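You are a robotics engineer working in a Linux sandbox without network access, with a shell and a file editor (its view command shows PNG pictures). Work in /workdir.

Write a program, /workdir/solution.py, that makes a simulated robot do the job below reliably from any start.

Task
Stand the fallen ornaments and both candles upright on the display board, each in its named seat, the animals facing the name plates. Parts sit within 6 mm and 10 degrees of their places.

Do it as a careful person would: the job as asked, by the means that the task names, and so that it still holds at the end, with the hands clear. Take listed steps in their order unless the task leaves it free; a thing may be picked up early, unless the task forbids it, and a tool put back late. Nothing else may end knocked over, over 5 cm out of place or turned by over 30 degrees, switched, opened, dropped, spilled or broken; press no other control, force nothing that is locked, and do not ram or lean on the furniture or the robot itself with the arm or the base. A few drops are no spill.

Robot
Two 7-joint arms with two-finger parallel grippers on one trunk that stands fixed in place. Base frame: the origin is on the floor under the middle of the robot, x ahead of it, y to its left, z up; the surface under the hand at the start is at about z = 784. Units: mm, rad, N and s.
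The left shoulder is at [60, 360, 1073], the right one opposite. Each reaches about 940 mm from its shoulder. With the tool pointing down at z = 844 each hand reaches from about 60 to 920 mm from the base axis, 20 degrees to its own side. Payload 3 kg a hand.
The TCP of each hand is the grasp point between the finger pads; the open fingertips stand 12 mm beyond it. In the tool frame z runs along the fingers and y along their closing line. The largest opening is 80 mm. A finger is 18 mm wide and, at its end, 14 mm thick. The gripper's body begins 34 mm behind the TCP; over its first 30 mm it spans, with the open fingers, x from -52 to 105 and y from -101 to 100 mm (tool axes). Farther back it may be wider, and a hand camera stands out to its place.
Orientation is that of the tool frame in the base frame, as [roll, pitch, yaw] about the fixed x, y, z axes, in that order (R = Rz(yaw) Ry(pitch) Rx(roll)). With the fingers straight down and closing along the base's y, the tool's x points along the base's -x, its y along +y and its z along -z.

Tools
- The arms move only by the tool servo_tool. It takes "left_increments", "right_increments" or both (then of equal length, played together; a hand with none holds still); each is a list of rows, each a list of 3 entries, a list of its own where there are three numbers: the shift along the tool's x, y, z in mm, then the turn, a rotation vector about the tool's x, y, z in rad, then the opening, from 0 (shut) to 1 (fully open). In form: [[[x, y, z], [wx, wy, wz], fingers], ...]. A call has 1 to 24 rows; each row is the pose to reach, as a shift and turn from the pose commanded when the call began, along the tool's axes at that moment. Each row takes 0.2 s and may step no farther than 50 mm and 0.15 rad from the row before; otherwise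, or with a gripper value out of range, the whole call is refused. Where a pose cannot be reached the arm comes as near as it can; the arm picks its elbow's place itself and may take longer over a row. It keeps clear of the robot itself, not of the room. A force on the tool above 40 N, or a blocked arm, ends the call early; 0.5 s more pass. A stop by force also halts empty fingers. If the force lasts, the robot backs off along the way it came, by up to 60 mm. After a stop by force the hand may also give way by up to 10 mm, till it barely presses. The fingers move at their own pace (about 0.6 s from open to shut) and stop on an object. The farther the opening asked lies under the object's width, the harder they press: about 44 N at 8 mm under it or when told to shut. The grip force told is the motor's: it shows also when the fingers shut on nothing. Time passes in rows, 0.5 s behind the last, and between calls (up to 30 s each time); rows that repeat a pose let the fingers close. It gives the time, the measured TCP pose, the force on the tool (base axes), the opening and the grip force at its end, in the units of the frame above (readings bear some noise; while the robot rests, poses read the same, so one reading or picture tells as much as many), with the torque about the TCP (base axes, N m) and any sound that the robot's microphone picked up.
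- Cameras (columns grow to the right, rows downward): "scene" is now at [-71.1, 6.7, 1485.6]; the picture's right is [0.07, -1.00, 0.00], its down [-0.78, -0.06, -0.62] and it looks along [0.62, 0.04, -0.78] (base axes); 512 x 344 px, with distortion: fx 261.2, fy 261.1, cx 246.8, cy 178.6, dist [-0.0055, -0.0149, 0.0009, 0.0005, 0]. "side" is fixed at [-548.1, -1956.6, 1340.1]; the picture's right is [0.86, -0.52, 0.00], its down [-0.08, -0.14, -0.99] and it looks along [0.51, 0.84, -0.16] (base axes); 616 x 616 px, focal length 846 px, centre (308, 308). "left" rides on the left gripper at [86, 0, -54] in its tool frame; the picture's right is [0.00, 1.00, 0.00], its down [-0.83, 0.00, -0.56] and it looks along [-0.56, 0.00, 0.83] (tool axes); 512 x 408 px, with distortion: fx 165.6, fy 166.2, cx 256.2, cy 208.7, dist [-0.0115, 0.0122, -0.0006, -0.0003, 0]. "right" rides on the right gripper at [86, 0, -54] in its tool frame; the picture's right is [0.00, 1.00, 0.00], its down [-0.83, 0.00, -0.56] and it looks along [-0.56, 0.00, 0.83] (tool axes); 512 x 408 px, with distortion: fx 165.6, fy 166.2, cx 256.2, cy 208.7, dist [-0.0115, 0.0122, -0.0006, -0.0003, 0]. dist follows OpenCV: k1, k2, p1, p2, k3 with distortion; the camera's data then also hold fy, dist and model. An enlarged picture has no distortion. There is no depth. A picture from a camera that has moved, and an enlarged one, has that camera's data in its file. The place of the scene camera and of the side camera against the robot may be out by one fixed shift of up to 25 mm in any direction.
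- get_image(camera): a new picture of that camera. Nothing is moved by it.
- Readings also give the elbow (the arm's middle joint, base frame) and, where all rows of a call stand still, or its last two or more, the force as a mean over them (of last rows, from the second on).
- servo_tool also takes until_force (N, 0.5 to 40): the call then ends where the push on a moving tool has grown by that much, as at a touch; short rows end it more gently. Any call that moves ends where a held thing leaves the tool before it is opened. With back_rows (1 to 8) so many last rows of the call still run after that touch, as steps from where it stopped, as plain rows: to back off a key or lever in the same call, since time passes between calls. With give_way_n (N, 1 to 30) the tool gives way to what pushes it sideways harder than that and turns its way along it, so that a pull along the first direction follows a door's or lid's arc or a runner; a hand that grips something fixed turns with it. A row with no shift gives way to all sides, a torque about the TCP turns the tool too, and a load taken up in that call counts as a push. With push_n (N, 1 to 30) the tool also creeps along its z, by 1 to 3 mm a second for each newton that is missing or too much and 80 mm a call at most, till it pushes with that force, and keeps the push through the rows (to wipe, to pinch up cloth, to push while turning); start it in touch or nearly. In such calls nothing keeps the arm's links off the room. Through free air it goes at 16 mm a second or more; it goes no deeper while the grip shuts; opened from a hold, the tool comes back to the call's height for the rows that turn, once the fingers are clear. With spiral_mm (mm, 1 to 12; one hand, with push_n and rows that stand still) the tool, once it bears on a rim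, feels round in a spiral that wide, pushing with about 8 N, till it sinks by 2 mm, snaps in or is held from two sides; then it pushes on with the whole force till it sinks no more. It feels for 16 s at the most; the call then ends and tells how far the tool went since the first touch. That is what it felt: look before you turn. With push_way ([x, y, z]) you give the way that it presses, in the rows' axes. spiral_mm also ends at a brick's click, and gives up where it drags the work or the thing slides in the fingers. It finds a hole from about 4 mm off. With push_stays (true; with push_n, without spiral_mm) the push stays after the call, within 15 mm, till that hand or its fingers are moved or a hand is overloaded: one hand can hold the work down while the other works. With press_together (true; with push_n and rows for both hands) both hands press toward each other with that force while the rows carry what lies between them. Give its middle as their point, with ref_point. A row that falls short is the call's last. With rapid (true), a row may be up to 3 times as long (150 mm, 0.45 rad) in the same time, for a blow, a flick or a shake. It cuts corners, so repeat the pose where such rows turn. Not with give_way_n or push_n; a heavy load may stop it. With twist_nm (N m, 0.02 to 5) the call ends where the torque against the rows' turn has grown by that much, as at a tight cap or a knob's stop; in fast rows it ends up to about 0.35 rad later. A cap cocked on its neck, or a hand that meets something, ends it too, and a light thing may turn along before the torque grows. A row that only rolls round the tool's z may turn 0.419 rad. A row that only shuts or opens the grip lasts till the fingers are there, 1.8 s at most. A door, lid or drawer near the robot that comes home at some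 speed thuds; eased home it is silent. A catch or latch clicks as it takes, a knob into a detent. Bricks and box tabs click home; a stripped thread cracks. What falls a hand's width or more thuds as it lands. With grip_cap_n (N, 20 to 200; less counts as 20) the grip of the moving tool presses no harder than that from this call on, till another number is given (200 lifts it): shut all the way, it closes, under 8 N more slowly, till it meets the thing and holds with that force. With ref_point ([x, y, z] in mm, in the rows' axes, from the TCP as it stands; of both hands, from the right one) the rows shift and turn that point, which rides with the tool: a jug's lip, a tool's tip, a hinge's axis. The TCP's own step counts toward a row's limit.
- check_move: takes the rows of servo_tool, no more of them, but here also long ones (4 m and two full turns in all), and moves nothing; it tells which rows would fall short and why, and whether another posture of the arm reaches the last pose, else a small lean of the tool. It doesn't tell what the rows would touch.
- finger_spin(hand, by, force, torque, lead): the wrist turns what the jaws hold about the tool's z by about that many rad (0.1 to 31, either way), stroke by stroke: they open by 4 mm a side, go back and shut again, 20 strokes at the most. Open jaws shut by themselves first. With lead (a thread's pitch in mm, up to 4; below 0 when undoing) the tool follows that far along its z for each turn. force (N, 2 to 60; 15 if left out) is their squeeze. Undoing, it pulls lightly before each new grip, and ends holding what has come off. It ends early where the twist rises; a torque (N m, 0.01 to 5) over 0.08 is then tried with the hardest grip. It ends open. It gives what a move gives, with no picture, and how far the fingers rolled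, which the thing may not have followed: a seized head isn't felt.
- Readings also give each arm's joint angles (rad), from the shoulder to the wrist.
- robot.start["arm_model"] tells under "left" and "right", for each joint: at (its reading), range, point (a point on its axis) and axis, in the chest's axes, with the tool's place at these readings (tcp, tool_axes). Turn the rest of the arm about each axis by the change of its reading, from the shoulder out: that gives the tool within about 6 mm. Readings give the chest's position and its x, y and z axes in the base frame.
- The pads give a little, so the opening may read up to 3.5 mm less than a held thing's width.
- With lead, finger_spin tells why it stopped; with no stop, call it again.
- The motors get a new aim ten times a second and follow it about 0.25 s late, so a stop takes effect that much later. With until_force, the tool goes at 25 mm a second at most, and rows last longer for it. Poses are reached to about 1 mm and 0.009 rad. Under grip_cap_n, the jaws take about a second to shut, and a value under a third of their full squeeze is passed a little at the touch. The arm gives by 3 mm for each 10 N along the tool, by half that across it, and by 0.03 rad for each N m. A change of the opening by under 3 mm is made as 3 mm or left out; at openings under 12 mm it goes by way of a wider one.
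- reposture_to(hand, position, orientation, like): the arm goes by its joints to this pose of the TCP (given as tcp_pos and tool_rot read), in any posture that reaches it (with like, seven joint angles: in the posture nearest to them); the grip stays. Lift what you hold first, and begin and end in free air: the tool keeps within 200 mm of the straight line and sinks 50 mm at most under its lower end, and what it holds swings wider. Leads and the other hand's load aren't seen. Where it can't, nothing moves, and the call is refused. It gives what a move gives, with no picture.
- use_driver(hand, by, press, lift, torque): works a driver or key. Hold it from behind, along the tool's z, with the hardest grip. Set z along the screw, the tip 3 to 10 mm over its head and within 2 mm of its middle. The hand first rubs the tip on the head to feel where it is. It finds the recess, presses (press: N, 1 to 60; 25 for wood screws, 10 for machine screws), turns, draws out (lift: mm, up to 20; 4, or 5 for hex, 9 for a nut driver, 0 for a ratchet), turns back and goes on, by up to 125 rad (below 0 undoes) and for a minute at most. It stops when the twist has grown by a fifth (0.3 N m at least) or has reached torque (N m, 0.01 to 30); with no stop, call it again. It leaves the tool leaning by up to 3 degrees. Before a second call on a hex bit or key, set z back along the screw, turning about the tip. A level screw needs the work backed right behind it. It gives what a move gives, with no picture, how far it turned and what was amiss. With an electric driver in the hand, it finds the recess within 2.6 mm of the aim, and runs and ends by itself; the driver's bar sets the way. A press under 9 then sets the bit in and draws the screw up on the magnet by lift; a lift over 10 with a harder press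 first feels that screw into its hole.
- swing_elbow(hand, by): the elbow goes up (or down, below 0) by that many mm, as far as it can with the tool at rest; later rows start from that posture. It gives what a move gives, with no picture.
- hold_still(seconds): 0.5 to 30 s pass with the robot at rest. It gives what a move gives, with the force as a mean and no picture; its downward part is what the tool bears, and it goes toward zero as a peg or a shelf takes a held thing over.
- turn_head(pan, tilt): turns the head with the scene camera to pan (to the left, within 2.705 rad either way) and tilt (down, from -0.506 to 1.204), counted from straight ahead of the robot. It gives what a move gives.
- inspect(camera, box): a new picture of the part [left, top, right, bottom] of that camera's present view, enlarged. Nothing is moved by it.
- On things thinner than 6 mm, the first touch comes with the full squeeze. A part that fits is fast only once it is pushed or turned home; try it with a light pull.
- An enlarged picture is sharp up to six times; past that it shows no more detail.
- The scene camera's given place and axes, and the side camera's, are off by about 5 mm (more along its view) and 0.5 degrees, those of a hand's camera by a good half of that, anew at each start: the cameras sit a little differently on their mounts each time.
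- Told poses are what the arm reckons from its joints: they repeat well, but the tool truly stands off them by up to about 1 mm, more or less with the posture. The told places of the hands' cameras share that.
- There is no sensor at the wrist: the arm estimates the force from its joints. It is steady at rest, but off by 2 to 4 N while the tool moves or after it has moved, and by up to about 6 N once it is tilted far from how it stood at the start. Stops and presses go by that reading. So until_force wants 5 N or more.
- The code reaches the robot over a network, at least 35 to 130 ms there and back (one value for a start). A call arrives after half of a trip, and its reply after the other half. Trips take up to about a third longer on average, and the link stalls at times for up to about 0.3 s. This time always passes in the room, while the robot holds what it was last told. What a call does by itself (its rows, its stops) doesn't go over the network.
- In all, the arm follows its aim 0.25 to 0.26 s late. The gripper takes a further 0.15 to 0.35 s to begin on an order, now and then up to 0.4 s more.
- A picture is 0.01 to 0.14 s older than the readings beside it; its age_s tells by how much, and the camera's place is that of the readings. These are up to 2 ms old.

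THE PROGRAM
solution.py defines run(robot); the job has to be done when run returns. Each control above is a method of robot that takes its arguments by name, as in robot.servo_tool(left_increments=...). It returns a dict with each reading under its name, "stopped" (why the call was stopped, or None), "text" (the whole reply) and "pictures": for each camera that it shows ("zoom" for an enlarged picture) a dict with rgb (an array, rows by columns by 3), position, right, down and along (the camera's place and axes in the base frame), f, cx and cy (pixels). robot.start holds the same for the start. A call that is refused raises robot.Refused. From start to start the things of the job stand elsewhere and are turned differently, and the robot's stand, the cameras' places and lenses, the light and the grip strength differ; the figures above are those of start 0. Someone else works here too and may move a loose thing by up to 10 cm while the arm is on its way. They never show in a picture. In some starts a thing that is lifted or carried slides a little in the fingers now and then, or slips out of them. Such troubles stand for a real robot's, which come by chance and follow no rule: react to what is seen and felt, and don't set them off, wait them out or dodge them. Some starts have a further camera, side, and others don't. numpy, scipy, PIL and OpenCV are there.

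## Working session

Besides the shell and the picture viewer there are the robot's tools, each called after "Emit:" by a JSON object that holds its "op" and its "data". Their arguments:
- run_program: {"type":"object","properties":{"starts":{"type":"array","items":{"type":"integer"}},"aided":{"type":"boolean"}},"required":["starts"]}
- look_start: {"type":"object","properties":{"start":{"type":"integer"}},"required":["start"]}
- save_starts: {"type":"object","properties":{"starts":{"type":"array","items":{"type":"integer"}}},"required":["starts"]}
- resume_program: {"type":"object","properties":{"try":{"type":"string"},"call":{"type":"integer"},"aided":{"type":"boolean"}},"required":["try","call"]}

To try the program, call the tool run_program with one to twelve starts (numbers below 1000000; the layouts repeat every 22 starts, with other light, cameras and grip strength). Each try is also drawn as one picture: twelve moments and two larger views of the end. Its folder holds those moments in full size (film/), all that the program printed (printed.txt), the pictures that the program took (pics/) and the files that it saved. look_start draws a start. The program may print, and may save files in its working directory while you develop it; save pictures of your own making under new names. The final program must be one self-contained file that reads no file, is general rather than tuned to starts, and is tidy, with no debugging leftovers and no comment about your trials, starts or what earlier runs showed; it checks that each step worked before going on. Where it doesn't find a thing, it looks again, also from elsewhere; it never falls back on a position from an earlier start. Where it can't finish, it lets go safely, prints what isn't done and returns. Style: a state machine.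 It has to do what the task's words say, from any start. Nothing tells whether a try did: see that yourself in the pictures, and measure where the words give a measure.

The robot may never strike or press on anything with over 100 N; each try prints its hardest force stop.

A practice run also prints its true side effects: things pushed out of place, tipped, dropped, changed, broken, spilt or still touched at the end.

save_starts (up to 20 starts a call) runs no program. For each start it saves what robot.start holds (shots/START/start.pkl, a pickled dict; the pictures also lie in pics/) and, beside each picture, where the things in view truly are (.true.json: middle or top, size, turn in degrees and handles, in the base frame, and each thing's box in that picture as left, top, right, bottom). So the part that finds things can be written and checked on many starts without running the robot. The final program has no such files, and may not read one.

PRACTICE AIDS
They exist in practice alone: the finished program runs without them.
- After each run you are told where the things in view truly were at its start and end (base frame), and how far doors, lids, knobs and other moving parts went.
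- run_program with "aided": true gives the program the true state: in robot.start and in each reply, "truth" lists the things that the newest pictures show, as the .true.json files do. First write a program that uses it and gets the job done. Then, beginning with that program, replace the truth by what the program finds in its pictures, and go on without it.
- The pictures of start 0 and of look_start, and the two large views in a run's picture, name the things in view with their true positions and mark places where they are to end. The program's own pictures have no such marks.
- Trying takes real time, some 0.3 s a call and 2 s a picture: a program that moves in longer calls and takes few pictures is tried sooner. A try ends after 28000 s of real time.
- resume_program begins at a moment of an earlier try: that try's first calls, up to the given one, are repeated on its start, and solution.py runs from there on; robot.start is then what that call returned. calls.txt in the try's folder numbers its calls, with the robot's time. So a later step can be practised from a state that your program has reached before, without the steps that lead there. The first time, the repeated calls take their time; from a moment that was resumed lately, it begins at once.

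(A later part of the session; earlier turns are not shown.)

View /workdir/viz/m.png

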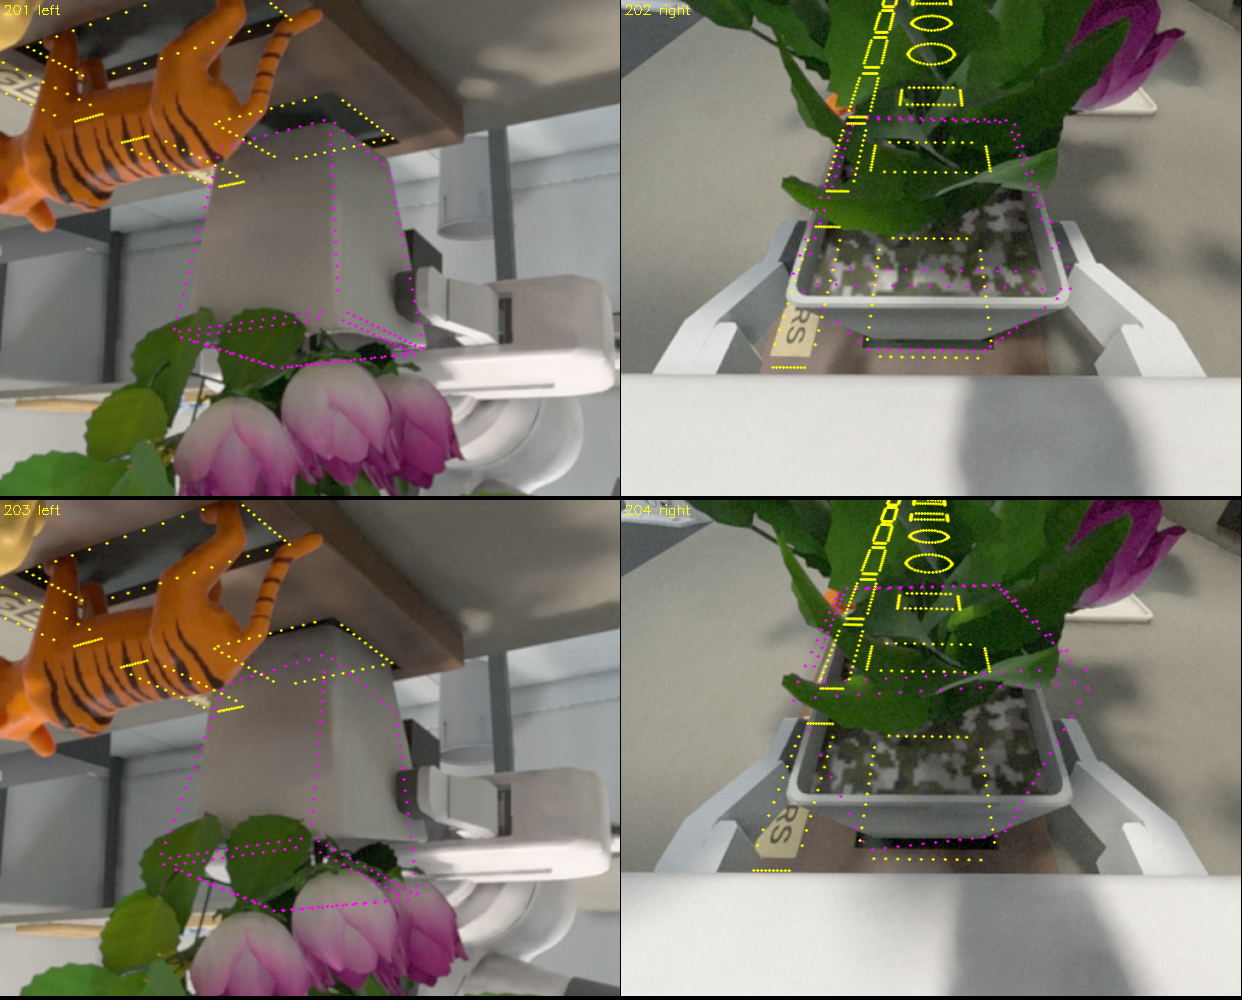

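```bash
cd /workdir && cat > /tmp/tr.py <<'EOF'
for run in sys.argv[1:]:
    d=load_rec(run); print(run,six(d['board'])); last={}
    names=set(t['name'] for r in d['views'] for t in r['truth'] or ()); print(names)
    for i,r in enumerate(d['views']):
        seated=[n for (n,p),s in zip(r['things'],r['seats']) if s is not None]
        for t in r['truth'] or ():
            key=t['name']
            if 'board' in key or 'tray' in key or any(n in key for n in seated if n not in('candle','flowers')):
                val=(tuple(t['centre']),t['yaw'])
                if key not in last or np.abs(np.array(val[0])-last[key][0]).max()>0.9: print('  ',i,r['tag'],key,val); last[key]=val
EOF
tools/run.sh /tmp/tr.py 026_start1 026_start0 026_start13 | cut -c1-200
```

```text
026_start1 [518.4   64.89 799.64  -0.03  -0.01  -0.14]
{'refill can', 'air freshener lid catch', 'small spray bottle trigger', 'toy rhino', 'air freshener', 'small spray bottle', 'gold candle', 'display board', 'socket switch', 'gas lighter', 'toy panda',
   0 align  display board ((518.0, 65.0, 792.0), -90.0)
   0 align  flat tray ((671.0, 153.0, 788.0), -91.0)
   39 survey panda toy panda ((515.0, 272.0, 823.0), -180.0)
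   55 survey lion toy lion ((521.0, -59.0, 826.0), 179.0)
   87 survey spray room spray bottle ((529.0, 354.0, 849.0), -1.0)
   131 choose  flat tray ((671.0, 154.0, 788.0), -90.0)
   135 choose  flat tray ((672.0, 154.0, 788.0), -90.0)
   143 choose  flat tray ((672.0, 155.0, 788.0), -90.0)
   147 choose  flat tray ((673.0, 155.0, 788.0), -90.0)
   159 survey rhino toy rhino ((517.0, 189.0, 823.0), -180.0)
   171 place tiger toy rhino ((516.0, 189.0, 823.0), -180.0)
   189 place tiger toy rhino ((517.0, 189.0, 823.0), -180.0)
   193 survey tiger toy tiger ((521.0, -134.0, 825.0), 180.0)
   197 pass_on flowers toy rhino ((516.0, 189.0, 823.0), -180.0)
026_start0 [518.21 -34.95 799.87   0.    -0.01  -0.06]
{'refill can', 'small spray bottle trigger', 'toy rhino', 'air freshener', 'small spray bottle', 'gold candle', 'display board', 'socket switch', 'gas lighter', 'toy panda', 'flat tray', 'sponge', 'ca
   0 align  display board ((518.0, -35.0, 792.0), -90.0)
   1 align  flat tray ((677.0, 56.0, 788.0), -89.0)
   44 survey panda toy panda ((516.0, 172.0, 823.0), 180.0)
   58 survey rhino toy rhino ((517.0, 88.0, 823.0), 180.0)
   62 pass_on lion flat tray ((677.0, 59.0, 788.0), -89.0)
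   72 survey lion toy lion ((522.0, -158.0, 826.0), -180.0)
   100 survey spray room spray bottle ((529.0, 254.0, 849.0), -180.0)
   128 survey tiger toy tiger ((521.0, -236.0, 825.0), 180.0)
   139 pick candle small spray bottle ((750.0, 550.0, 896.0), -60.0)
026_start13 [518.38 -84.71 800.56   0.01  -0.01   0.01]
{'toy lion', 'toy rhino', 'toy panda', 'room spray bottle', 'flat tray', 'air freshener', 'toy tiger', 'air freshener lid', 'gold candle', 'refill can', 'air freshener lid catch', 'display board', 'so
   0 align  flat tray ((675.0, 12.0, 788.0), -89.0)
   0 align  display board ((518.0, -85.0, 792.0), -90.0)
   52 survey panda toy panda ((515.0, 122.0, 823.0), 180.0)
   56 pass_on rhino flat tray ((676.0, 13.0, 788.0), -89.0)
   66 survey rhino toy rhino ((516.0, 39.0, 823.0), 180.0)
   80 survey lion toy lion ((522.0, -208.0, 826.0), 180.0)
   104 survey spray room spray bottle ((529.0, 204.0, 849.0), 0.0)Traceback (most recent call last):
  File "/tmp/all_3643.py", line 2358, in <module>
    val=(tuple(t['centre']),t['yaw'])
                            ~^^^^^^^
KeyError: 'yaw'
```

```bash
cd /workdir && cat > /tmp/an.py <<'EOF'
for run in sys.argv[1:]:
    d=load_rec(run); print(run)
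    print({n:six(e).round(2) for n,e in d['errors'].items()})
    for i,r in enumerate(d['views']):
        if r['tag'].startswith('place') and 'fitted' in r:
            a=r.get('anchor'); ce=r['fitted'][1][:3,3]
            if 'flow' in r['tag'] or i%2==0 and i%3==0: print('  ',i,r['cam'],r['tag'],None if a is None else ((apply(a,ce)-ce).round(1),six(a)[3:].round(2)))
EOF
tools/run.sh /tmp/an.py 026_start1 026_start0 | cut -c1-260
```

```text
026_start1
{'left': array([ 3.37,  1.53, -4.41,  0.11,  0.05,  0.36]), 'right': array([-0.53, -2.71, -6.25,  0.12, -0.28,  0.06]), 'scene': array([-10.35,  -7.95,   4.16,   0.77,  -0.13,   0.08])}
   36 left place panda (array([ 0.6,  0.7, -0.3]), array([ 0.  , -0.  ,  0.03]))
   48 right place lion (array([-0.8, -1.4, -0.3]), array([0.  , 0.  , 0.07]))
   66 left place spray None
   84 left place spray (array([ 0.6,  2.3, -0.1]), array([-0.  ,  0.  ,  0.04]))
   96 left place candle (array([ 0.4,  0.4, -0.1]), array([ 0.  , -0.  , -0.03]))
   114 right place candle (array([-1.1, -0.7, -0.5]), array([ 0.  , -0.  , -0.09]))
   156 left place rhino (array([ 0.4,  0.7, -0.1]), array([ 0.  , -0.  ,  0.02]))
   168 left place tiger (array([-0. , -1.4,  0.1]), array([0.  , 0.  , 0.02]))
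   174 left place tiger None
   186 right place tiger (array([-0.7, -1.8, -0.1]), array([0.01, 0.  , 0.15]))
   199 left place flowers (array([1. , 1. , 0.5]), array([-0., -0.,  0.]))
   200 right place flowers None
   201 left place flowers (array([0.7, 0.7, 0.3]), array([0.  , 0.  , 0.16]))
   202 right place flowers None
   203 left place flowers (array([1.1, 0.6, 0.4]), array([0. , 0. , 0.2]))
   204 right place flowers None
   210 left place flowers (array([0.7, 0.5, 0.3]), array([-0.  , -0.  , -0.08]))
   211 right place flowers None
   212 left place flowers None
   213 right place flowers None
   214 left place flowers None
   215 right place flowers None
   216 left place flowers (array([0.8, 0.7, 0.4]), array([-0.  , -0.  ,  0.02]))
   217 right place flowers None
   218 left place flowers None
   219 right place flowers None
   220 left place flowers (array([1.2, 0.7, 0.4]), array([-0.  ,  0.  ,  0.13]))
   221 right place flowers None
   222 left place flowers (array([0.9, 0.4, 0.4]), array([-0.  , -0.  ,  0.02]))
   223 right place flowers None
   224 left place flowers (array([0.9, 0.4, 0.4]), array([-0.  , -0.  ,  0.01]))
   225 right place flowers None
   226 left place flowers (array([0.6, 0. , 0.4]), array([ 0.  , -0.  , -0.01]))
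   227 right place flowers None
   228 left place flowers None
   229 right place flowers None
   230 left place flowers None
   231 right place flowers None
   232 left place flowers None
   233 right place flowers None
026_start0
{'left': array([ 2.1 ,  0.1 , -1.19,  0.11, -0.09,  0.36]), 'right': array([ 2.4 ,  2.06, -4.31,  0.06, -0.22,  0.31]), 'scene': array([18.17, -1.21, -1.4 ,  0.52,  0.05,  0.31])}
   36 right place panda (array([0.4, 0. , 0.4]), array([-0.  , -0.  ,  0.05]))
   54 right place rhino (array([0.3, 1.1, 0.1]), array([-0.  , -0.  , -0.05]))
   66 left place lion (array([-0.3, -1.2,  0.4]), array([0.01, 0.  , 0.01]))
   78 right place spray None
   90 right place spray (array([-0.7,  2.1,  0.4]), array([-0.  , -0.  ,  0.28]))
   96 right place spray (array([0. , 2.6, 0.1]), array([ 0.  , -0.  ,  0.09]))
   108 left place candle (array([0.2, 0.3, 0.4]), array([-0.  , -0.  , -0.04]))
   120 right place tiger (array([ 0.1, -0.8, -0.1]), array([ 0.  , -0.  ,  0.08]))
   150 right place candle (array([ 0.7,  1.3, -0.3]), array([0.  , 0.  , 0.04]))
   159 left place flowers None
   160 right place flowers None
   161 left place flowers None
   162 right place flowers None
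   163 left place flowers None
   164 right place flowers None
   173 left place flowers (array([0.8, 0. , 0.8]), array([-0.  ,  0.  ,  0.02]))
   174 right place flowers None
   175 left place flowers (array([ 0.9, -0.2,  0.6]), array([-0.  ,  0.  ,  0.09]))
   176 right place flowers None
   177 left place flowers (array([ 0.9, -0.1,  0.7]), array([-0.  ,  0.  , -0.05]))
   178 right place flowers None
   179 left place flowers None
   180 right place flowers None
   181 left place flowers (array([ 0.1, -0.6,  0.5]), array([-0.  ,  0.  , -0.19]))
   182 right place flowers None
```

```bash
cd /workdir && cat > /tmp/crop.py <<'EOF'
ims=[]
for a in sys.argv[1:]:
    run,i=a.split(':'); d=load_rec(run); v=d['view'](int(i)); im=v.rgb[:,:,::-1].copy(); im=(255*(im/255.)**.55).astype(np.uint8)
    seat=SEATS[-1]; c=apply(d['board'],[(-65,-345,0),(70,-345,0),(-65,-310,0),(70,-310,0)]); u=v.pixels(c); lo,hi=np.maximum(u.min(0)-25,0).astype(int),np.minimum(u.max(0)+25,v.size).astype(int)
    k=620/(hi-lo)[0]; im=cv2.resize(im[lo[1]:hi[1],lo[0]:hi[0]],None,fx=k,fy=k,interpolation=cv2.INTER_CUBIC)[:300,:620]
    def dots(p,col):
        for q in ((v.pixels(p)-lo+.5)*k-.5): cv2.circle(im,tuple(np.clip(q*8,-9999,9999).astype(int)),8,col,-1,cv2.LINE_AA,3)
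    dots(board_edges(d['board'],v.eye,[seat])[0],(0,255,255))
    dots(apply(d['board'],border(np.zeros(3),BOARD_HALF)[0]),(255,255,0)); dots(apply(d['board'],[(x,y,0) for x in(-65,65) for y in range(-340,-280,4)]),(255,255,0))
    if 'fitted' in v.rec: name,f=v.rec['fitted']; dots(SHAPES[name].outline(f,v.eye)[0][::3],(255,0,255))
    print(a,v.eye-apply(d['board'],seat.centre),v.focal,v.middle,v.size)
    cv2.putText(im,a,(3,14),0,.45,(0,255,255),1); ims.append(np.pad(im,((0,301-im.shape[0]),(0,621-im.shape[1]),(0,0))))
while len(ims)%2: ims.append(ims[0]*0)
cv2.imwrite('/workdir/viz/m.png',np.vstack([np.hstack(ims[i:i+2]) for i in range(0,len(ims),2)]))
EOF
grep -n "load flowers" runs/026_start13/log.txt runs/026_start0/log.txt | cut -c1-180; tools/run.sh /tmp/crop.py 026_start1:200 026_start1:202 026_start1:219 026_start0:174 026_start0:176 026_start0:178 && echo ok
```

```text
runs/026_start13/log.txt:322:   load flowers [179, 180] [0.69 0.46] moved [ 1.1  0.5  2.1 -0.9  1.6 -0.5] err[109.7  52.5 -67.2] tilt 82/81 yaw -126/136.0 w 71.1 0.9s
runs/026_start13/log.txt:323:   load flowers [181, 182] [0.69 0.48] moved [ 0.3  0.1 -0.3 -0.5 -0.2 -0.1] err[109.   50.6 -70.9] tilt 80/79 yaw -131/135.0 w 71.1 1.0s
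runs/026_start13/log.txt:327:   load flowers [183, 184] [0.61 0.58] moved [-1.3 -0.4 -0.2  1.5  3.  -0.2] err[112.4  52.6 -62. ] tilt 83/84 yaw -141/135.0 w 70.9 0.6s
runs/026_start13/log.txt:343:   load flowers [191, 192] [0.59 0.27] moved [ 1.3  2.6  1.7 -1.2  8.5 -5.5] err[109.3  87.4 -28.6] tilt 55/60 yaw -28/-120.0 w 70.1 0.1s
runs/026_start13/log.txt:355:   load flowers [193, 194] [0.43 0.79] moved [ 3.5 -3.4 -2.5 -4.4 -7.7 -2.4] err[  31.2  -62.8 -127.2] tilt 8/6 yaw -94/176.0 w 68.6 1.3s
runs/026_start13/log.txt:358:   load flowers [195, 196] [0.64 0.87] moved [ 5.7  2.3 -3.1  0.6  1.3  5.7] err[  27.1  -45.4 -129.2] tilt 6/6 yaw -90/-179.0 w 68.6 0.3s
runs/026_start13/log.txt:363:   load flowers [197, 198] [0.48 0.78] moved [ 3.4  1.7  0.5  3.2 -4.5  2.1] err[  41.6  -48.9 -121.5] tilt 5/0 yaw -87/-180.0 w 68.6 1.3s
runs/026_start0/log.txt:282:   load flowers [159, 160] [0.82 0.56] moved [ 1.5 -1.6 -0.7  0.9 -0.6 -0.3] err[  -6.5 -123.4  -62. ] tilt 83/84 yaw 101/16.0 w 71.0 0.2s
runs/026_start0/log.txt:283:   load flowers [161, 162] [0.81 0.53] moved [ 0.  -0.4 -0.4 -0.1  0.1  0.2] err[  -6.5 -124.9  -59.8] tilt 84/84 yaw 114/16.0 w 71.0 0.2s
runs/026_start0/log.txt:287:   load flowers [163, 164] [0.83 0.61] moved [-0.1  0.3  0.7 -0.   0.1 -0.7] err[  -6.7 -124.2  -61.1] tilt 83/83 yaw 110/16.0 w 71.0 0.2s
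runs/026_start0/log.txt:303:   load flowers [171, 172] [0.88 0.46] moved [-0.2 -0.8 -1.2  0.   1.  -0.1] err[107.8  82.6 -26.5] tilt 60/60 yaw -33/-119.0 w 70.2 0.2s
runs/026_start0/log.txt:311:   load flowers [173, 174] [0.56 0.66] moved [ 2.5  0.7 -0.9  0.7 -2.9  0.4] err[  41.3  -45.2 -123.8] tilt 3/1 yaw -89/-179.0 w 69.8 1.0s
runs/026_start0/log.txt:314:   load flowers [175, 176] [0.4  0.62] moved [-0.1  0.2 -0.1  0.3 -0.5  0.7] err[  42.1  -40.2 -126.4] tilt 1/4 yaw -90/180.0 w 69.8 1.1s
runs/026_start0/log.txt:319:   load flowers [177, 178] [0.51 0.61] moved [-0.3  0.3 -0.7 -1.3  2.7  1.7] err[  43.6  -38.6 -124.7] tilt 3/4 yaw -91/180.0 w 69.8 1.2s
runs/026_start0/log.txt:323:   load flowers [179, 180] [0.6  0.64] moved [-0.2 -0.1  0.3 -0.  -0.2  0.1] err[  47.9  -43.  -122.2] tilt 0/3 yaw -90/-179.0 w 69.8 1.1s
runs/026_start0/log.txt:328:   load flowers [181, 182] [0.56 0.57] moved [ 0.4  0.  -0.4 -0.1 -0.7  0.9] err[  47.5  -45.  -121.5] tilt 2/3 yaw -90/-179.0 w 69.8 0.8s
026_start1:200 [ -0.61 -60.42 204.01] 253.1 [252.5 105.7] [512 410]
026_start1:202 [  0.12 -61.27 171.65] 251.5 [252.5 107.8] [512 410]
026_start1:219 [ -0.97 -68.52 168.74] 250.8 [251.8 108.1] [512 410]
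026_start0:174 [  2.81 -62.46 200.37] 247.3 [256.9 112.4] [512 410]
026_start0:176 [  0.62 -66.76 166.07] 245.9 [256.9 113.6] [512 410]
026_start0:178 [ -0.18 -67.17 153.15] 246.6 [257.6 113.4] [512 410]
ok
```

View /workdir/viz/m.png

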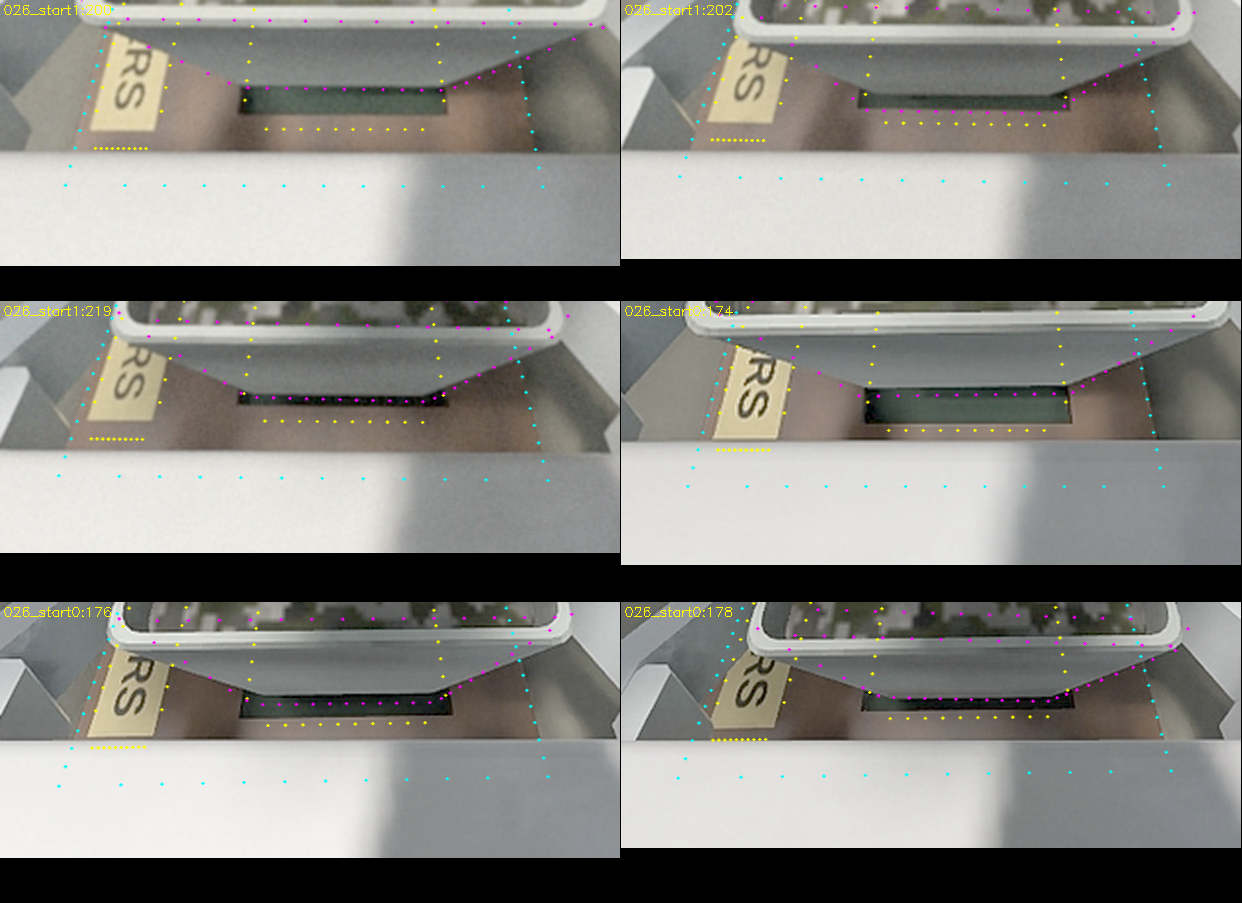

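```bash
cd /workdir && cat > /tmp/an2.py <<'EOF'
sh=SHAPES['flowers']
for a in sys.argv[1:]:
    run,i=a.split(':'); i=int(i); d=load_rec(run); v=d['view'](i); r=v.rec; bel=r['hands'][r['cam']][4]
    scr=screens_of(d,i,'flowers')+[move_balls(bel,sh.balls)]
    p,n,k=board_edges(d['board'],v.eye); s=v.sees(p,scr)
    b,m=calibrate(d['board'],[v],NEARBY_PLAY,FIXED,scr)
    ce=apply(d['board'],SEATS[-1].centre)
    print(a,'seen',s.sum(),'near',(s&(np.linalg.norm(p-ce,axis=1)<90)).sum(),'met',round(m,2),apply(b,SEATS[-1].centre)-ce,six(inverse(d['board'])@b)[3:])
EOF
tools/run.sh /tmp/an2.py 026_start1:{200,202,204,217,219,221} 026_start0:{174,176,178,180,182} 026_start13:{194,196,198}
```

```text
026_start1:200 seen 5 near 5 met 0.0 [0. 0. 0.] [ 0.  0. -0.]
026_start1:202 seen 4 near 4 met 0.0 [0. 0. 0.] [ 0.  0. -0.]
026_start1:204 seen 2 near 2 met 0.0 [0. 0. 0.] [ 0.  0. -0.]
026_start1:217 seen 6 near 6 met 0.0 [0. 0. 0.] [ 0.  0. -0.]
026_start1:219 seen 5 near 5 met 0.0 [0. 0. 0.] [ 0.  0. -0.]
026_start1:221 seen 10 near 10 met 0.0 [0. 0. 0.] [ 0.  0. -0.]
026_start0:174 seen 3 near 3 met 0.0 [0. 0. 0.] [-0.  0. -0.]
026_start0:176 seen 2 near 2 met 0.0 [0. 0. 0.] [-0.  0. -0.]
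026_start0:178 seen 2 near 2 met 0.0 [0. 0. 0.] [-0.  0. -0.]
026_start0:180 seen 2 near 2 met 0.0 [0. 0. 0.] [-0.  0. -0.]
026_start0:182 seen 0 near 0 met 0.0 [0. 0. 0.] [-0.  0. -0.]
026_start13:194 seen 23 near 23 met 0.64 [-1.83 -0.17 -0.12] [ 0.    0.   -0.53]
026_start13:196 seen 4 near 4 met 0.0 [0. 0. 0.] [ 0.  0. -0.]
026_start13:198 seen 3 near 3 met 0.0 [0. 0. 0.] [ 0.  0. -0.]
```

```bash
cd /workdir && cat > /tmp/an2.py <<'EOF'
sh=SHAPES['flowers']
for a in sys.argv[1:]:
    run,i=a.split(':'); i=int(i); d=load_rec(run); v=d['view'](i); r=v.rec; bel=r['hands'][r['cam']][4]
    p,n,k=board_edges(d['board'],v.eye,SEATS[-1:]); p=p[[14+10,15+10,34,35,74,75,50,40,0,10]]
    print(a,apply(inverse(bel),v.eye)); 
    if a==sys.argv[1]: print(apply(inverse(d['board']),p))
    print('  inside',v.inside(p)*1,'boxes',v.boxes.cut(v.eye,p,1.5)*1,v.boxes.cut(v.eye,p,0)*1,'arm',screened(v.eye,p,v.balls)*1,'leaves',screened(v.eye,p,move_balls(bel,sh.foliage))*1,'body',screened(v.eye,p,move_balls(bel,sh.balls[sh.balls[:,3]<8]))*1)
EOF
tools/run.sh /tmp/an2.py 026_start1:{200,202} 026_start0:{174,176}
```

```text
026_start1:200 [ 60.13  -0.29 164.95]
[[   8.6  -267.65   -3.2 ]
 [  13.6  -267.65   -3.2 ]
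 [   8.6  -327.55    0.  ]
 [  13.6  -327.55    0.  ]
 [ -52.59 -332.2     1.  ]
 [ -51.01 -332.2     1.  ]
 [ -61.3  -323.55    1.  ]
 [ -42.3  -323.55    1.  ]
 [  41.05 -320.06   -3.2 ]
 [ -18.85 -320.06   -3.2 ]]
  inside [1 1 1 1 1 1 1 1 1 1] boxes [0 0 1 1 1 1 1 0 0 0] [0 0 0 0 1 1 1 0 0 0] arm [0 0 0 0 0 0 0 0 0 0] leaves [1 1 0 0 0 0 0 0 0 0] body [0 0 0 0 0 0 0 0 0 0]
026_start1:202 [ 61.67  -0.49 162.33]
  inside [1 1 1 1 1 1 1 1 1 1] boxes [0 0 1 1 1 1 1 0 0 0] [0 0 0 0 1 1 1 0 0 0] arm [0 0 0 0 0 0 0 0 0 0] leaves [1 1 0 0 0 0 0 0 0 0] body [1 1 0 0 0 0 0 0 0 0]
026_start0:174 [ 62.52   2.83 161.22]
  inside [1 1 1 1 1 1 1 1 1 1] boxes [0 0 1 1 1 1 1 1 1 1] [0 0 1 1 1 1 1 1 0 0] arm [0 0 0 0 0 0 0 0 0 0] leaves [1 1 0 0 0 0 0 0 0 0] body [1 1 0 0 0 0 0 0 0 0]
026_start0:176 [ 66.6    0.68 156.46]
  inside [1 1 1 1 1 1 1 1 1 1] boxes [0 0 1 1 1 1 1 1 1 1] [0 0 1 1 1 1 1 0 0 0] arm [0 0 0 0 0 0 0 0 0 0] leaves [1 1 0 0 0 0 0 0 0 0] body [1 1 0 0 0 0 0 0 0 0]
```

```bash
cd /workdir && cat > /tmp/an2.py <<'EOF'
sh=SHAPES['flowers']
for a in sys.argv[1:]:
    run,i=a.split(':'); i=int(i); d=load_rec(run); v=d['view'](i); r=v.rec; tool=r['hands'][r['cam']][0]
    v.told=camera_frame(r['picture'])
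    for z in (-34,):
        xs=np.arange(5,24,.1); p=apply(tool,np.array([[(x,y,z) for x in xs] for y in range(-25,10,2)],float).reshape(-1,3)).reshape(-1,len(xs),3)
        t=v.sample(v.tones,p).mean(0); g=np.linalg.norm(np.gradient(t,axis=0),axis=1)
        print(a,r['cam'],'edge at x',xs[g.argmax()].round(1),apply(inverse(tool),v.eye))
EOF
tools/run.sh /tmp/an2.py 026_start1:{200,202,186,188,157} 026_start0:{174,176,37,55,67,109} 026_start13:{196,198}
```

```text
026_start1:200 right edge at x 16.7 [ 93.08  -0.29 -57.53]
026_start1:202 right edge at x 16.6 [ 93.33   0.03 -57.58]
026_start1:186 right edge at x 12.4 [ 92.48  -0.48 -58.77]
026_start1:188 right edge at x 13.3 [ 92.69  -0.8  -58.71]
026_start1:157 right edge at x 14.7 [ 90.99  -0.8  -58.68]
026_start0:174 right edge at x 10.8 [ 87.87   2.83 -59.81]
026_start0:176 right edge at x 12.0 [ 88.05   2.82 -59.59]
026_start0:37 left edge at x 22.9 [ 86.51   1.93 -54.69]
026_start0:55 left edge at x 10.6 [ 86.94   1.98 -54.6 ]
026_start0:67 right edge at x 10.4 [ 87.18   2.79 -60.1 ]
026_start0:109 right edge at x 16.0 [ 87.11   1.63 -59.87]
026_start13:196 right edge at x 8.1 [ 85.85   0.12 -50.72]
026_start13:198 right edge at x 10.0 [ 85.84   0.13 -50.43]
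```

```bash
cd /workdir && cat > /tmp/foc.py <<'EOF'
def cal2(board, views, fplay, screens=()):
    cameras = list(dict.fromkeys(view.camera for view in views))
    plays = np.concatenate([BOARD_PLAY] + [(4,4,4,.007,.007,.007)] * len(cameras) + [(0.6,) * 3 + (0.0003,) * 3] * len(views)+[[fplay]*4])
    first, change = board, np.zeros(len(plays)); before=[c.error for c in cameras]; f0=[v.focal for v in views]
    change[6:18]=np.concatenate([np.r_[e[:3,3],rotvec(e[:3,:3])] for e in before])
    for reach in (3, 2, 2, 1.5,1.5):
        rows, wanted, res = [np.diag(1 / plays)], [-change / plays], []
        for number, view in enumerate(views):
            points, normals, kinds = board_edges(board, view.eye)
            seen = view.sees(points, screens)
            points, normals = points[seen], normals[seen]
            offsets, clearness = view.edges(points, normals, reach, kinds[seen])
            row = np.zeros((len(points), len(plays)))
            row[:, :6] = sensitivity(board, points, normals)
            own = 6 * (1 + len(cameras) + number)
            for column in (6 + 6 * cameras.index(view.camera), own):
                row[:, column:column + 6] = -sensitivity(view.frame, points, normals)
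            q=apply(inverse(view.frame),points); n=normals@view.frame[:3,:3]
            row[:,-4+cameras.index(view.camera)]=(q[:,:2]*n[:,:2]).sum(1)
            row[:,-2]=(kinds[seen][:,1]>0); row[:,-1]=(kinds[seen][:,1]==0); row[:,-2:]*=GROW
            offsets -= row[:, own:own + 6] @ change[own:own + 6]+row[:,-2:]@change[-2:]
            weights = robust(offsets, clearness, reach, 80) / 0.3
            rows.append(row * weights[:, None]); wanted.append(offsets * weights); res.append(np.abs(offsets[clearness>.5]))
        A=np.vstack(rows); change += np.linalg.lstsq(A, np.concatenate(wanted), rcond=None)[0]
        board = first @ twist(change[:6])
        for camera, part in zip(cameras, change[6:].reshape(-1)[:12].reshape(-1,6)): camera.error = twist(part)
        for v,f in zip(views,f0): v.focal=f*(1+change[-4+cameras.index(v.camera)])
    sd=np.sqrt(np.diag(np.linalg.inv(A.T@A)))
    return board,change,np.median(np.concatenate(res)),sd
GROW=30
for run in sys.argv[1:]:
    for fplay in (1e-6,.02):
        d=load_rec(run); V=[d['view'](i) for i,(c,t) in enumerate(d['tags']) if t.startswith('align') and c!='scene']
        for v in V: v.told=camera_frame(v.rec['picture'])
        b,ch,r,sd=cal2(d['board'],V,fplay)
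        print(run,len(V),b[:3,3],'L',ch[6:9],ch[9:12]/DEG,'R',ch[12:15],ch[15:18]/DEG,'f%',ch[-4:-2]*100,'grow',ch[-2:]*GROW,round(r,3))
print(sd[:3],sd[6:12],sd[-4:])
EOF
tools/run.sh /tmp/foc.py 026_start{0,1,8,13} 025_start{3,4,5,6,7,9}
```

```text
026_start0 10 [518.24 -34.95 799.78] L [ 2.04 -0.01 -1.13] [ 0.1  -0.08  0.35] R [ 2.41  1.99 -4.23] [ 0.06 -0.22  0.3 ] f% [-0. -0.] grow [0. 0.] 0.196
026_start0 10 [518.24 -34.95 800.07] L [2.   0.56 0.09] [ 0.18 -0.07  0.35] R [ 2.4   2.28 -3.88] [ 0.09 -0.22  0.3 ] f% [-0.58 -0.23] grow [0.05 0.03] 0.201
026_start1 10 [518.43  64.9  799.53] L [ 3.37  1.39 -4.28] [0.1  0.05 0.32] R [-0.65 -2.74 -6.11] [ 0.12 -0.26  0.01] f% [-0. -0.] grow [0. 0.] 0.169
026_start1 10 [518.42  64.9  799.63] L [ 3.39  1.47 -4.16] [0.11 0.05 0.32] R [-0.66 -2.62 -5.86] [ 0.14 -0.26  0.01] f% [-0.1  -0.16] grow [0.   0.12] 0.163
026_start8 10 [518.06  64.94 799.79] L [ 1.91 -2.38 -5.58] [-0.16  0.09 -0.11] R [ 1.76  0.39 -2.97] [ 0.32  0.07 -0.04] f% [-0. -0.] grow [0. 0.] 0.151
026_start8 10 [518.07  64.95 799.95] L [ 1.92 -2.07 -4.87] [-0.11  0.09 -0.11] R [ 1.79  0.5  -3.  ] [ 0.32  0.06 -0.03] f% [-0.33 -0.04] grow [0.03 0.  ] 0.152
026_start13 10 [518.39 -84.7  800.49] L [ 0.75 -0.79 -1.08] [ 0.12 -0.04  0.02] R [ 0.14 -1.55  4.27] [-0.03 -0.25 -0.06] f% [-0. -0.] grow [ 0. -0.] 0.169
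026_start13 10 [518.4  -84.7  800.63] L [ 0.71 -0.52 -0.47] [ 0.16 -0.03  0.02] R [ 0.17 -1.41  4.43] [-0.02 -0.25 -0.06] f% [-0.27 -0.1 ] grow [ 0.07 -0.11] 0.136Traceback (most recent call last):
  File "/tmp/all_3758.py", line 2382, in <module>
    d=load_rec(run); V=[d['view'](i) for i,(c,t) in enumerate(d['tags']) if t.startswith('align') and c!='scene']
  File "/tmp/all_3758.py", line 2298, in load_rec
    d=pickle.load(open(sorted(glob.glob(f'/workdir/runs/{run}*/rec.pkl'),key=len)[0],'rb')); cams={n:OffCam(n) for n in('left','right','scene')}
                       ~~~~~~~~~~~~~~~~~~~~~~~~~~~~~~~~~~~~~~~~~~~~~~~~~~~~~~~~~~^^^
IndexError: list index out of range
```

```bash
cd /workdir && cat > /tmp/an3.py <<'EOF'
d=load_rec(sys.argv[1]); ref={}
for i,r in enumerate(d['views']):
    if r['cam']=='right' and (i%3==0 or i>195):
        tool=r['hands'][r['cam']][0]; m=inverse(tool)@camera_frame(r['picture']); ref.setdefault(0,m)
        print(i,r['tag'],m[:3,3],(rotvec(m[:3,:3]@ref[0][:3,:3].T)/DEG),six(tool).round(),r['hands'][r['cam']][3])
print(d['start'].keys())
EOF
tools/run.sh /tmp/an3.py 026_start1 | head -70; sed -n 595,625p runs/026_start1/calls.txt | cut -c1-250
```

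```text
6 align  [ 85.7    0.31 -55.6 ] [0. 0. 0.] [ 460.  -47.  936. -180.    0. -180.] None
9 align  [ 87.21  -0.14 -55.12] [-0.29  0.02 -0.07] [530. -40. 981. 180. -15.   5.] None
30 pass_on panda [ 86.14   0.91 -54.83] [-0.12  0.05  0.05] [ 399.   10.  910.  130.  -14. -132.] panda
33 place panda [ 85.47  -0.45 -54.48] [-0.15  0.14 -0.06] [ 492.  125.  911.  180.   42. -100.] None
45 pass_on lion [ 86.24  -1.33 -54.77] [-0.14  0.08 -0.18] [ 345.  -14.  942. -135.    0.  -60.] None
48 place lion [ 87.01  -0.08 -55.17] [-0.19  0.05 -0.1 ] [506. -58. 874. 180. -20.  -0.] lion
54 place lion [ 87.23  -0.34 -55.03] [-0.29 -0.   -0.06] [485. -57. 896. 179. -18.   1.] None
57 choose  [ 85.98  -0.16 -55.63] [-0.04  0.11 -0.01] [ 669.  -51.  912.  180.   -0. -100.] None
63 place spray [ 85.41  -0.46 -55.23] [-0.25  0.08  0.03] [513. 174. 959. 180.  42. -20.] None
69 place spray [ 86.04  -0.86 -55.27] [-0.31  0.12 -0.03] [ 553.  159. 1020. -180.   30.  -20.] None
75 choose  [ 85.64  -0.29 -55.37] [-0.06  0.21  0.  ] [ 669.  -51.  913. -180.    0. -100.] None
81 place spray [ 85.54  -0.54 -54.95] [-0.18  0.14  0.01] [ 641.  166.  987. -180.   42.  -60.] None
93 place candle [ 85.48  -0.3  -54.76] [-0.13  0.14  0.  ] [556. -44. 918. 180.  42. -80.] None
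99 place candle [ 85.4   -0.2  -54.82] [-0.12  0.14  0.  ] [556. -44. 918. 180.  42. -80.] None
114 place candle [ 86.36  -0.73 -55.66] [-0.24  0.16 -0.03] [529.  23. 835. 179.  -1. -60.] candle
123 choose  [ 85.84  -0.34 -55.46] [-0.15  0.17 -0.05] [ 660. -159.  988. -180.  -20. -100.] None
132 pick rhino [ 87.08  -0.66 -55.17] [-0.22 -0.02 -0.08] [ 661.  -28.  873. -171.   -4.    6.] None
135 choose  [ 85.94  -0.31 -55.2 ] [-0.11  0.12 -0.08] [ 669.  -47.  912. -180.   -0. -100.] None
144 pick rhino [ 86.7   -0.37 -55.45] [-0.25  0.09 -0.08] [ 661.  -24.  873. -171.   -3.    6.] None
147 choose  [ 85.93  -0.25 -55.24] [-0.07  0.19  0.03] [ 669.  -44.  913. -180.    0. -100.] None
150 pass_on rhino [ 86.4   -1.13 -55.01] [-0.22  0.04 -0.04] [ 401.  -11.  914. -150.    9.  -15.] rhino
153 place rhino [ 85.15  -0.38 -54.98] [-0.05  0.12 -0.06] [ 423.   20.  983. -180.   30. -120.] None
162 pick tiger [ 85.61   0.48 -55.03] [ 0.   -0.03 -0.03] [804. -12. 868. 177.  20. 170.] None
165 place tiger [ 85.18  -0.6  -55.03] [-0.22  0.16 -0.08] [ 563. -354.  933.  180.   42.  -80.] None
171 place tiger [ 85.05  -0.72 -55.05] [-0.22  0.15 -0.08] [ 563. -354.  933.  180.   42.  -80.] None
177 place tiger [ 85.2    0.19 -54.51] [-0.11  0.07 -0.15] [ 228.  -71.  906. -180.   42. -160.] None
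183 choose  [ 86.09  -0.52 -55.3 ] [-0.17  0.11 -0.03] [376. -44. 922. 180.   0. -80.] None
186 place tiger [ 86.73   0.06 -55.13] [-0.22  0.01 -0.02] [ 522. -137.  876.  180.    0.   -0.] tiger
192 place tiger [ 86.85  -0.32 -54.88] [-0.25 -0.02 -0.07] [ 526. -137.  902. -178.    2.   -1.] None
195 choose  [ 86.22  -0.68 -55.46] [-0.1   0.13 -0.06] [ 644. -189.  986. -180.  -20. -100.] None
197 pass_on flowers [ 87.2    0.93 -53.98] [-0.   -0.07 -0.06] [ 385.  -91.  971.   13.  -90. -103.] None
200 place flowers [ 87.32   0.25 -53.9 ] [-0.14 -0.1  -0.06] [ 529. -253.  902.  180.  -80.   90.] flowers
202 place flowers [ 87.57   0.56 -53.96] [-0.06 -0.1  -0.05] [ 529. -251.  870.  180.  -81.   90.] flowers
204 place flowers [ 87.16   0.55 -53.78] [-0.09 -0.13 -0.01] [ 528. -253.  858.  160.  -86.  110.] flowers
208 choose  [ 85.24  -0.52 -54.93] [-0.2   0.18 -0.03] [ 545. -321.  925. -180.   40.  -80.] None
209 pick flowers [ 87.27   0.17 -54.19] [-0.14 -0.12 -0.06] [ 522. -319.  870.  178.  -80.   88.] None
211 place flowers [ 87.2    0.48 -52.79] [-0.07 -0.22 -0.06] [ 528. -252.  902. -180.  -80.   90.] flowers
213 place flowers [ 87.06   0.91 -54.26] [ 0.01 -0.05  0.04] [327. 128. 886. 112. -81. 173.] flowers
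215 place flowers [ 87.18   0.43 -54.34] [-0.02 -0.02 -0.02] [327. 126. 857. 176. -86. 119.] flowers
217 place flowers [ 87.15   0.44 -54.21] [-0.12 -0.07 -0.04] [ 529. -254.  899.  180.  -85.   90.] flowers
219 place flowers [ 87.32   0.62 -54.17] [-0.18 -0.02 -0.02] [ 527. -254.  870. -179.  -83.   89.] flowers
221 place flowers [ 87.11   0.51 -53.9 ] [-0.08 -0.05 -0.02] [ 528. -253.  859.  172.  -83.   99.] flowers
223 place flowers [ 86.93   0.39 -54.14] [-0.13 -0.05 -0.05] [ 530. -317.  885. -174.  -67.   86.] flowers
225 place flowers [ 87.54   0.48 -54.53] [-0.11 -0.07 -0.04] [ 533. -317.  889. -177.  -65.   91.] flowers
227 place flowers [ 87.21   0.74 -54.49] [-0.12 -0.06 -0.03] [ 535. -316.  891. -175.  -63.   92.] flowers
229 place flowers [ 87.5    0.39 -54.34] [-0.09 -0.12 -0.1 ] [ 370.  142.  877. -175.  -64.   89.] flowers
231 place flowers [ 87.15   0.5  -54.94] [ 0.   -0.08 -0.02] [ 367.   70.  878. -175.  -55.  122.] flowers
233 place flowers [ 87.16   0.68 -54.52] [-0.05 -0.11 -0.  ] [ 366.   69.  851. -175.  -56.  120.] flowers
dict_keys(['stopped', 'text', 'time_s', 'left_tcp_pos', 'left_tool_rot', 'left_contact_force', 'left_wrist_torque', 'left_width', 'left_gripper_force', 'left_joint angles', 'left_elbow', 'right_tcp_pos', 'right_tool_rot', 'right_contact_force', 'right_wrist_torque', 'right_width', 'right_gripper_force', 'right_joint angles', 'right_elbow', 'chest position', 'chest axes', 'head pan, tilt', 'truth', 'arm_model'])
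595 992.7 s reposture_to
596 996.0 s reposture_to
597 997.2 s servo_tool
598 1000.4 s reposture_to
599 1000.4 s inspect
600 1000.5 s inspect
601 1002.4 s servo_tool
602 1005.3 s servo_tool
603 1007.0 s servo_tool
604 1008.3 s servo_tool
605 1011.7 s servo_tool
606 1016.0 s reposture_to
607 1017.7 s reposture_to
608 1018.6 s reposture_to
609 1020.6 s servo_tool
610 1022.6 s reposture_to
611 1025.0 s reposture_to
612 1025.8 s servo_tool
613 1025.8 s inspect
614 1026.0 s inspect
615 1029.2 s servo_tool
616 1029.2 s inspect
617 1029.3 s inspect
618 1031.4 s servo_tool
619 1032.1 s servo_tool
620 1032.9 s servo_tool
621 1034.6 s servo_tool
622 1035.9 s servo_tool
623 1035.9 s inspect
624 1036.0 s inspect
625 1038.3 s servo_tool
```

```bash
cd /workdir && grep -n -B7 -A2 "met something on its way to the rhino" runs/026_start1/log.txt | cut -c1-190 | sed 's/  */ /g' | head -34; echo ......; sed -n '338,354p' runs/026_start13/log.txt | cut -c1-250 | sed 's/  */ /g'; echo .....; grep -n -E "TROUBLE|stop .*(blocked|limit)" runs/026_start8/log.txt | cut -c1-200 | sed 's/  */ /g'
```

```text
194-choose call 363 view 126 t 579 real 624
195- locate rhino [127, 126] [0.87 0.49] moved [0.17 0.18] err[ 1.6 -0. -2.1] tilt 120/119 yaw -172/-172.0
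196- plan rhino right pass cost 9.6 [ 663. -18. 804. -170. -4. 6.] at [18. 4. 27.] lean 110 w 56
197-pick rhino call 366 view 128 t 584 real 632
198- locate rhino [128, 127, 126] [0.86 0.58 0.47] moved [2.04 2.15] err[ 0.3 1.6 -2.1] tilt 120/119 yaw -171/-172.0
199- stop 372 servo_tool right stopped in row 1 (right hand): the force on the tool changed by as muc [662.5 -16.5 808.5] [1.1 1.9 3.5]
200- stop 373 servo_tool right stopped in row 1 (right hand): the force on the tool changed by as muc [662.7 -16.9 809. ] [0.7 0.5 1.2]
201: TROUBLE the right hand met something on its way to the rhino
202-recover rhino call 373 view 129 t 600 real 646
203-survey rhino call 374 view 129 t 603 real 648
--
205-choose call 377 view 130 t 608 real 653
206- locate rhino [131, 130] [0.88 0.49] moved [2.02 2.27] err[ 1.3 -0.4 -1.9] tilt 119/119 yaw -172/-172.0
207- plan rhino right pass cost 9.5 [ 664. -16. 805. -170. -4. 6.] at [18. 4. 27.] lean 110 w 56
208-pick rhino call 380 view 132 t 612 real 660
209- locate rhino [132, 131, 130] [0.86 0.57 0.49] moved [2.55 2.55] err[-0.2 1.6 -2.5] tilt 120/119 yaw -171/-172.0
210- stop 384 servo_tool right stopped in row 12 (right hand): the force on the tool changed by as mu [663.1 -13.5 808.8] [0.8 1.5 2.9]
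211- stop 385 servo_tool right stopped in row 2 (right hand): the force on the tool changed by as muc [662.3 -14.2 808.8] [0.1 1.5 3. ]
212: TROUBLE the right hand met something on its way to the rhino
213-recover rhino call 385 view 133 t 627 real 672
214-survey rhino call 386 view 133 t 629 real 674
--
216-choose call 389 view 134 t 635 real 679
217- locate rhino [135, 134] [0.87 0.48] moved [1.71 2.43] err[ 0.5 0.2 -2.2] tilt 119/119 yaw -172/-172.0
218- plan rhino right pass cost 9.6 [ 664. -14. 804. -170. -4. 6.] at [18. 4. 27.] lean 110 w 56
219-pick rhino call 392 view 136 t 640 real 686
220- locate rhino [136, 135, 134] [0.85 0.6 0.49] moved [1.95 2.4 ] err[-0.8 1.7 -2.4] tilt 120/119 yaw -171/-172.0
221- stop 396 servo_tool right stopped in row 12 (right hand): the force on the tool changed by as mu [663.6 -13.2 808.9] [-1.2 4.1 3.5]
222- stop 397 servo_tool right stopped in row 2 (right hand): the force on the tool changed by as muc [663.5 -13.3 808.8] [0.5 2. 1.6]
223: TROUBLE the right hand met something on its way to the rhino
224-recover rhino call 397 view 137 t 654 real 697
225-survey rhino call 398 view 137 t 656 real 699
--
227-choose call 401 view 138 t 661 real 703
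......
 grip 70.5 72.4 24.0 [-0.9, 0.7, 2.6]
lift flowers call 601 view 191 t 999 real 1055
route flowers call 602 view 191 t 1002 real 1058
 plan flowers left pass_on cost 8.0 [369. 11. 964. 72. 24. 21.] at [19. -0. 64.] lean 80 w 72
pass_on flowers call 602 view 191 t 1002 real 1060
 load flowers [191, 192] [0.59 0.27] moved [ 1.3 2.6 1.7 -1.2 8.5 -5.5] err[109.3 87.4 -28.6] tilt 55/60 yaw -28/-120.0 w 70.1 0.1s
 grip off [ 0.1 0.5 0.2 0.2 -0.2 0.1] force [-2.4, -5.0, 1.1]
 grip 69.2 71.7 24.0 [-2.7, -7.3, 1.2]
 stop 622 reposture_to left stopped (left hand): the arm was blocked; the commanded pose is now th [444.9 172.6 923.1] [ 0. -0.2 0.5]
 TROUBLE stopped (left hand): the arm was blocked; the commanded pose is now the measured one
recover flowers call 622 view 193 t 1039 real 1101
lift flowers call 626 view 193 t 1048 real 1111
route flowers call 626 view 193 t 1048 real 1111
 plan flowers right place cost 2.5 [ 530. -401. 858. 180. -80. 90.] None
place flowers call 626 view 193 t 1048 real 1112
 watch (np.float64(7.6), array([160., 297., 71.])) 0.4s
 board [194] [ 1.32 0.7 -0.2 0. 0. -0.49] 0.62
.....
321: TROUBLE there was no way on for the flowers
399: TROUBLE the flowers does not go into its seat
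405: stop 647 reposture_to right stopped (right hand): the force on the tool passed its limit at 40 N ( [334.6 -91.8 870. ] [ 2.1 -0.8 -2.6]
406: TROUBLE stopped (right hand): the force on the tool passed its limit at 40 N (the readings are from after the stop); the commanded pose is now the measured one
429: TROUBLE there was no way on for the flowers
516: TROUBLE the candle does not go into its seat
580: TROUBLE the candle does not go into its seat
644: TROUBLE the candle does not go into its seat
708: TROUBLE the candle does not go into its seat
772: TROUBLE the candle does not go into its seat
836: TROUBLE the candle does not go into its seat
872: TROUBLE the right hand fell short
895: TROUBLE the left hand fell short
898: TROUBLE the left hand fell short
924: TROUBLE there was no way on for the lion
949: TROUBLE no clear way for the left hand
955: TROUBLE no clear way for the left hand
961: TROUBLE no clear way for the left hand
967: TROUBLE no clear way for the left hand
973: TROUBLE no clear way for the left hand
979: TROUBLE no clear way for the left hand
985: TROUBLE no clear way for the left hand
990: TROUBLE there was no way on for the lion
1005: stop 1336 servo_tool left stopped in row 1 (left hand): the arm was blocked (forearm on somethin [208.7 -27.7 897.4] [-0.7 -1. 2. ]
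1006: TROUBLE stopped in row 1 (left hand): the arm was blocked (forearm on something outside); the commanded pose is now the measured one
1008: TROUBLE the left hand fell short
1010: TROUBLE the left hand fell short
1012: TROUBLE the left hand fell short
1014: TROUBLE the left hand fell short
1016: TROUBLE the left hand fell short
1018: TROUBLE the left hand fell short
1020: TROUBLE the left hand fell short
```

```bash
cd /workdir && python3 - <<'EOF'
import json
for n in (0,1,8,13):
    T=json.load(open(f'shots/{n}/pics/000_scene.true.json'))['things']
    for t in T:
        if any(k in t['name'] for k in('tray','board','air freshener','refill','lighter','sponge','snuffer')) and (n==1 or 'tray' in t['name']): print(n,{k:v for k,v in t.items() if k not in('box',)})
EOF
tools/run.sh /tmp/full.py 026_start1 130 131 132 133 && echo ok
```

```text
1 {'name': 'display board', 'centre': [518.0, 65.0, 792.0], 'size': [680.0, 130.0, 17.0], 'yaw': -90.0, 'tilt': 0, 'foot_top_z': [784.0, 801.0]}
1 {'name': 'lighter trigger', 'centre': [472.0, 893.0, 794.0], 'handles': [[472.0, 889.0, 794.0]], 'moves': 'slides', 'axis': [0.0, 1.0, 0.0], 'now': -0.0, 'shut_open': [0.0, 7.0]}
1 {'name': 'gas lighter', 'centre': [475.0, 862.0, 794.0], 'size': [235.0, 43.0, 20.0], 'yaw': -90.0, 'tilt': 0, 'foot_top_z': [784.0, 804.0]}
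1 {'name': 'candle snuffer', 'centre': [537.0, 708.0, 802.0], 'size': [204.0, 27.0, 36.0], 'yaw': -88.0, 'tilt': 0, 'foot_top_z': [784.0, 820.0]}
1 {'name': 'flat tray', 'centre': [671.0, 153.0, 788.0], 'size': [460.0, 140.0, 9.0], 'yaw': -91.0, 'tilt': 0, 'foot_top_z': [784.0, 793.0]}
13 {'name': 'flat tray', 'centre': [675.0, 12.0, 788.0], 'size': [460.0, 140.0, 9.0], 'yaw': -89.0, 'tilt': 0, 'foot_top_z': [784.0, 793.0]}
ok
```

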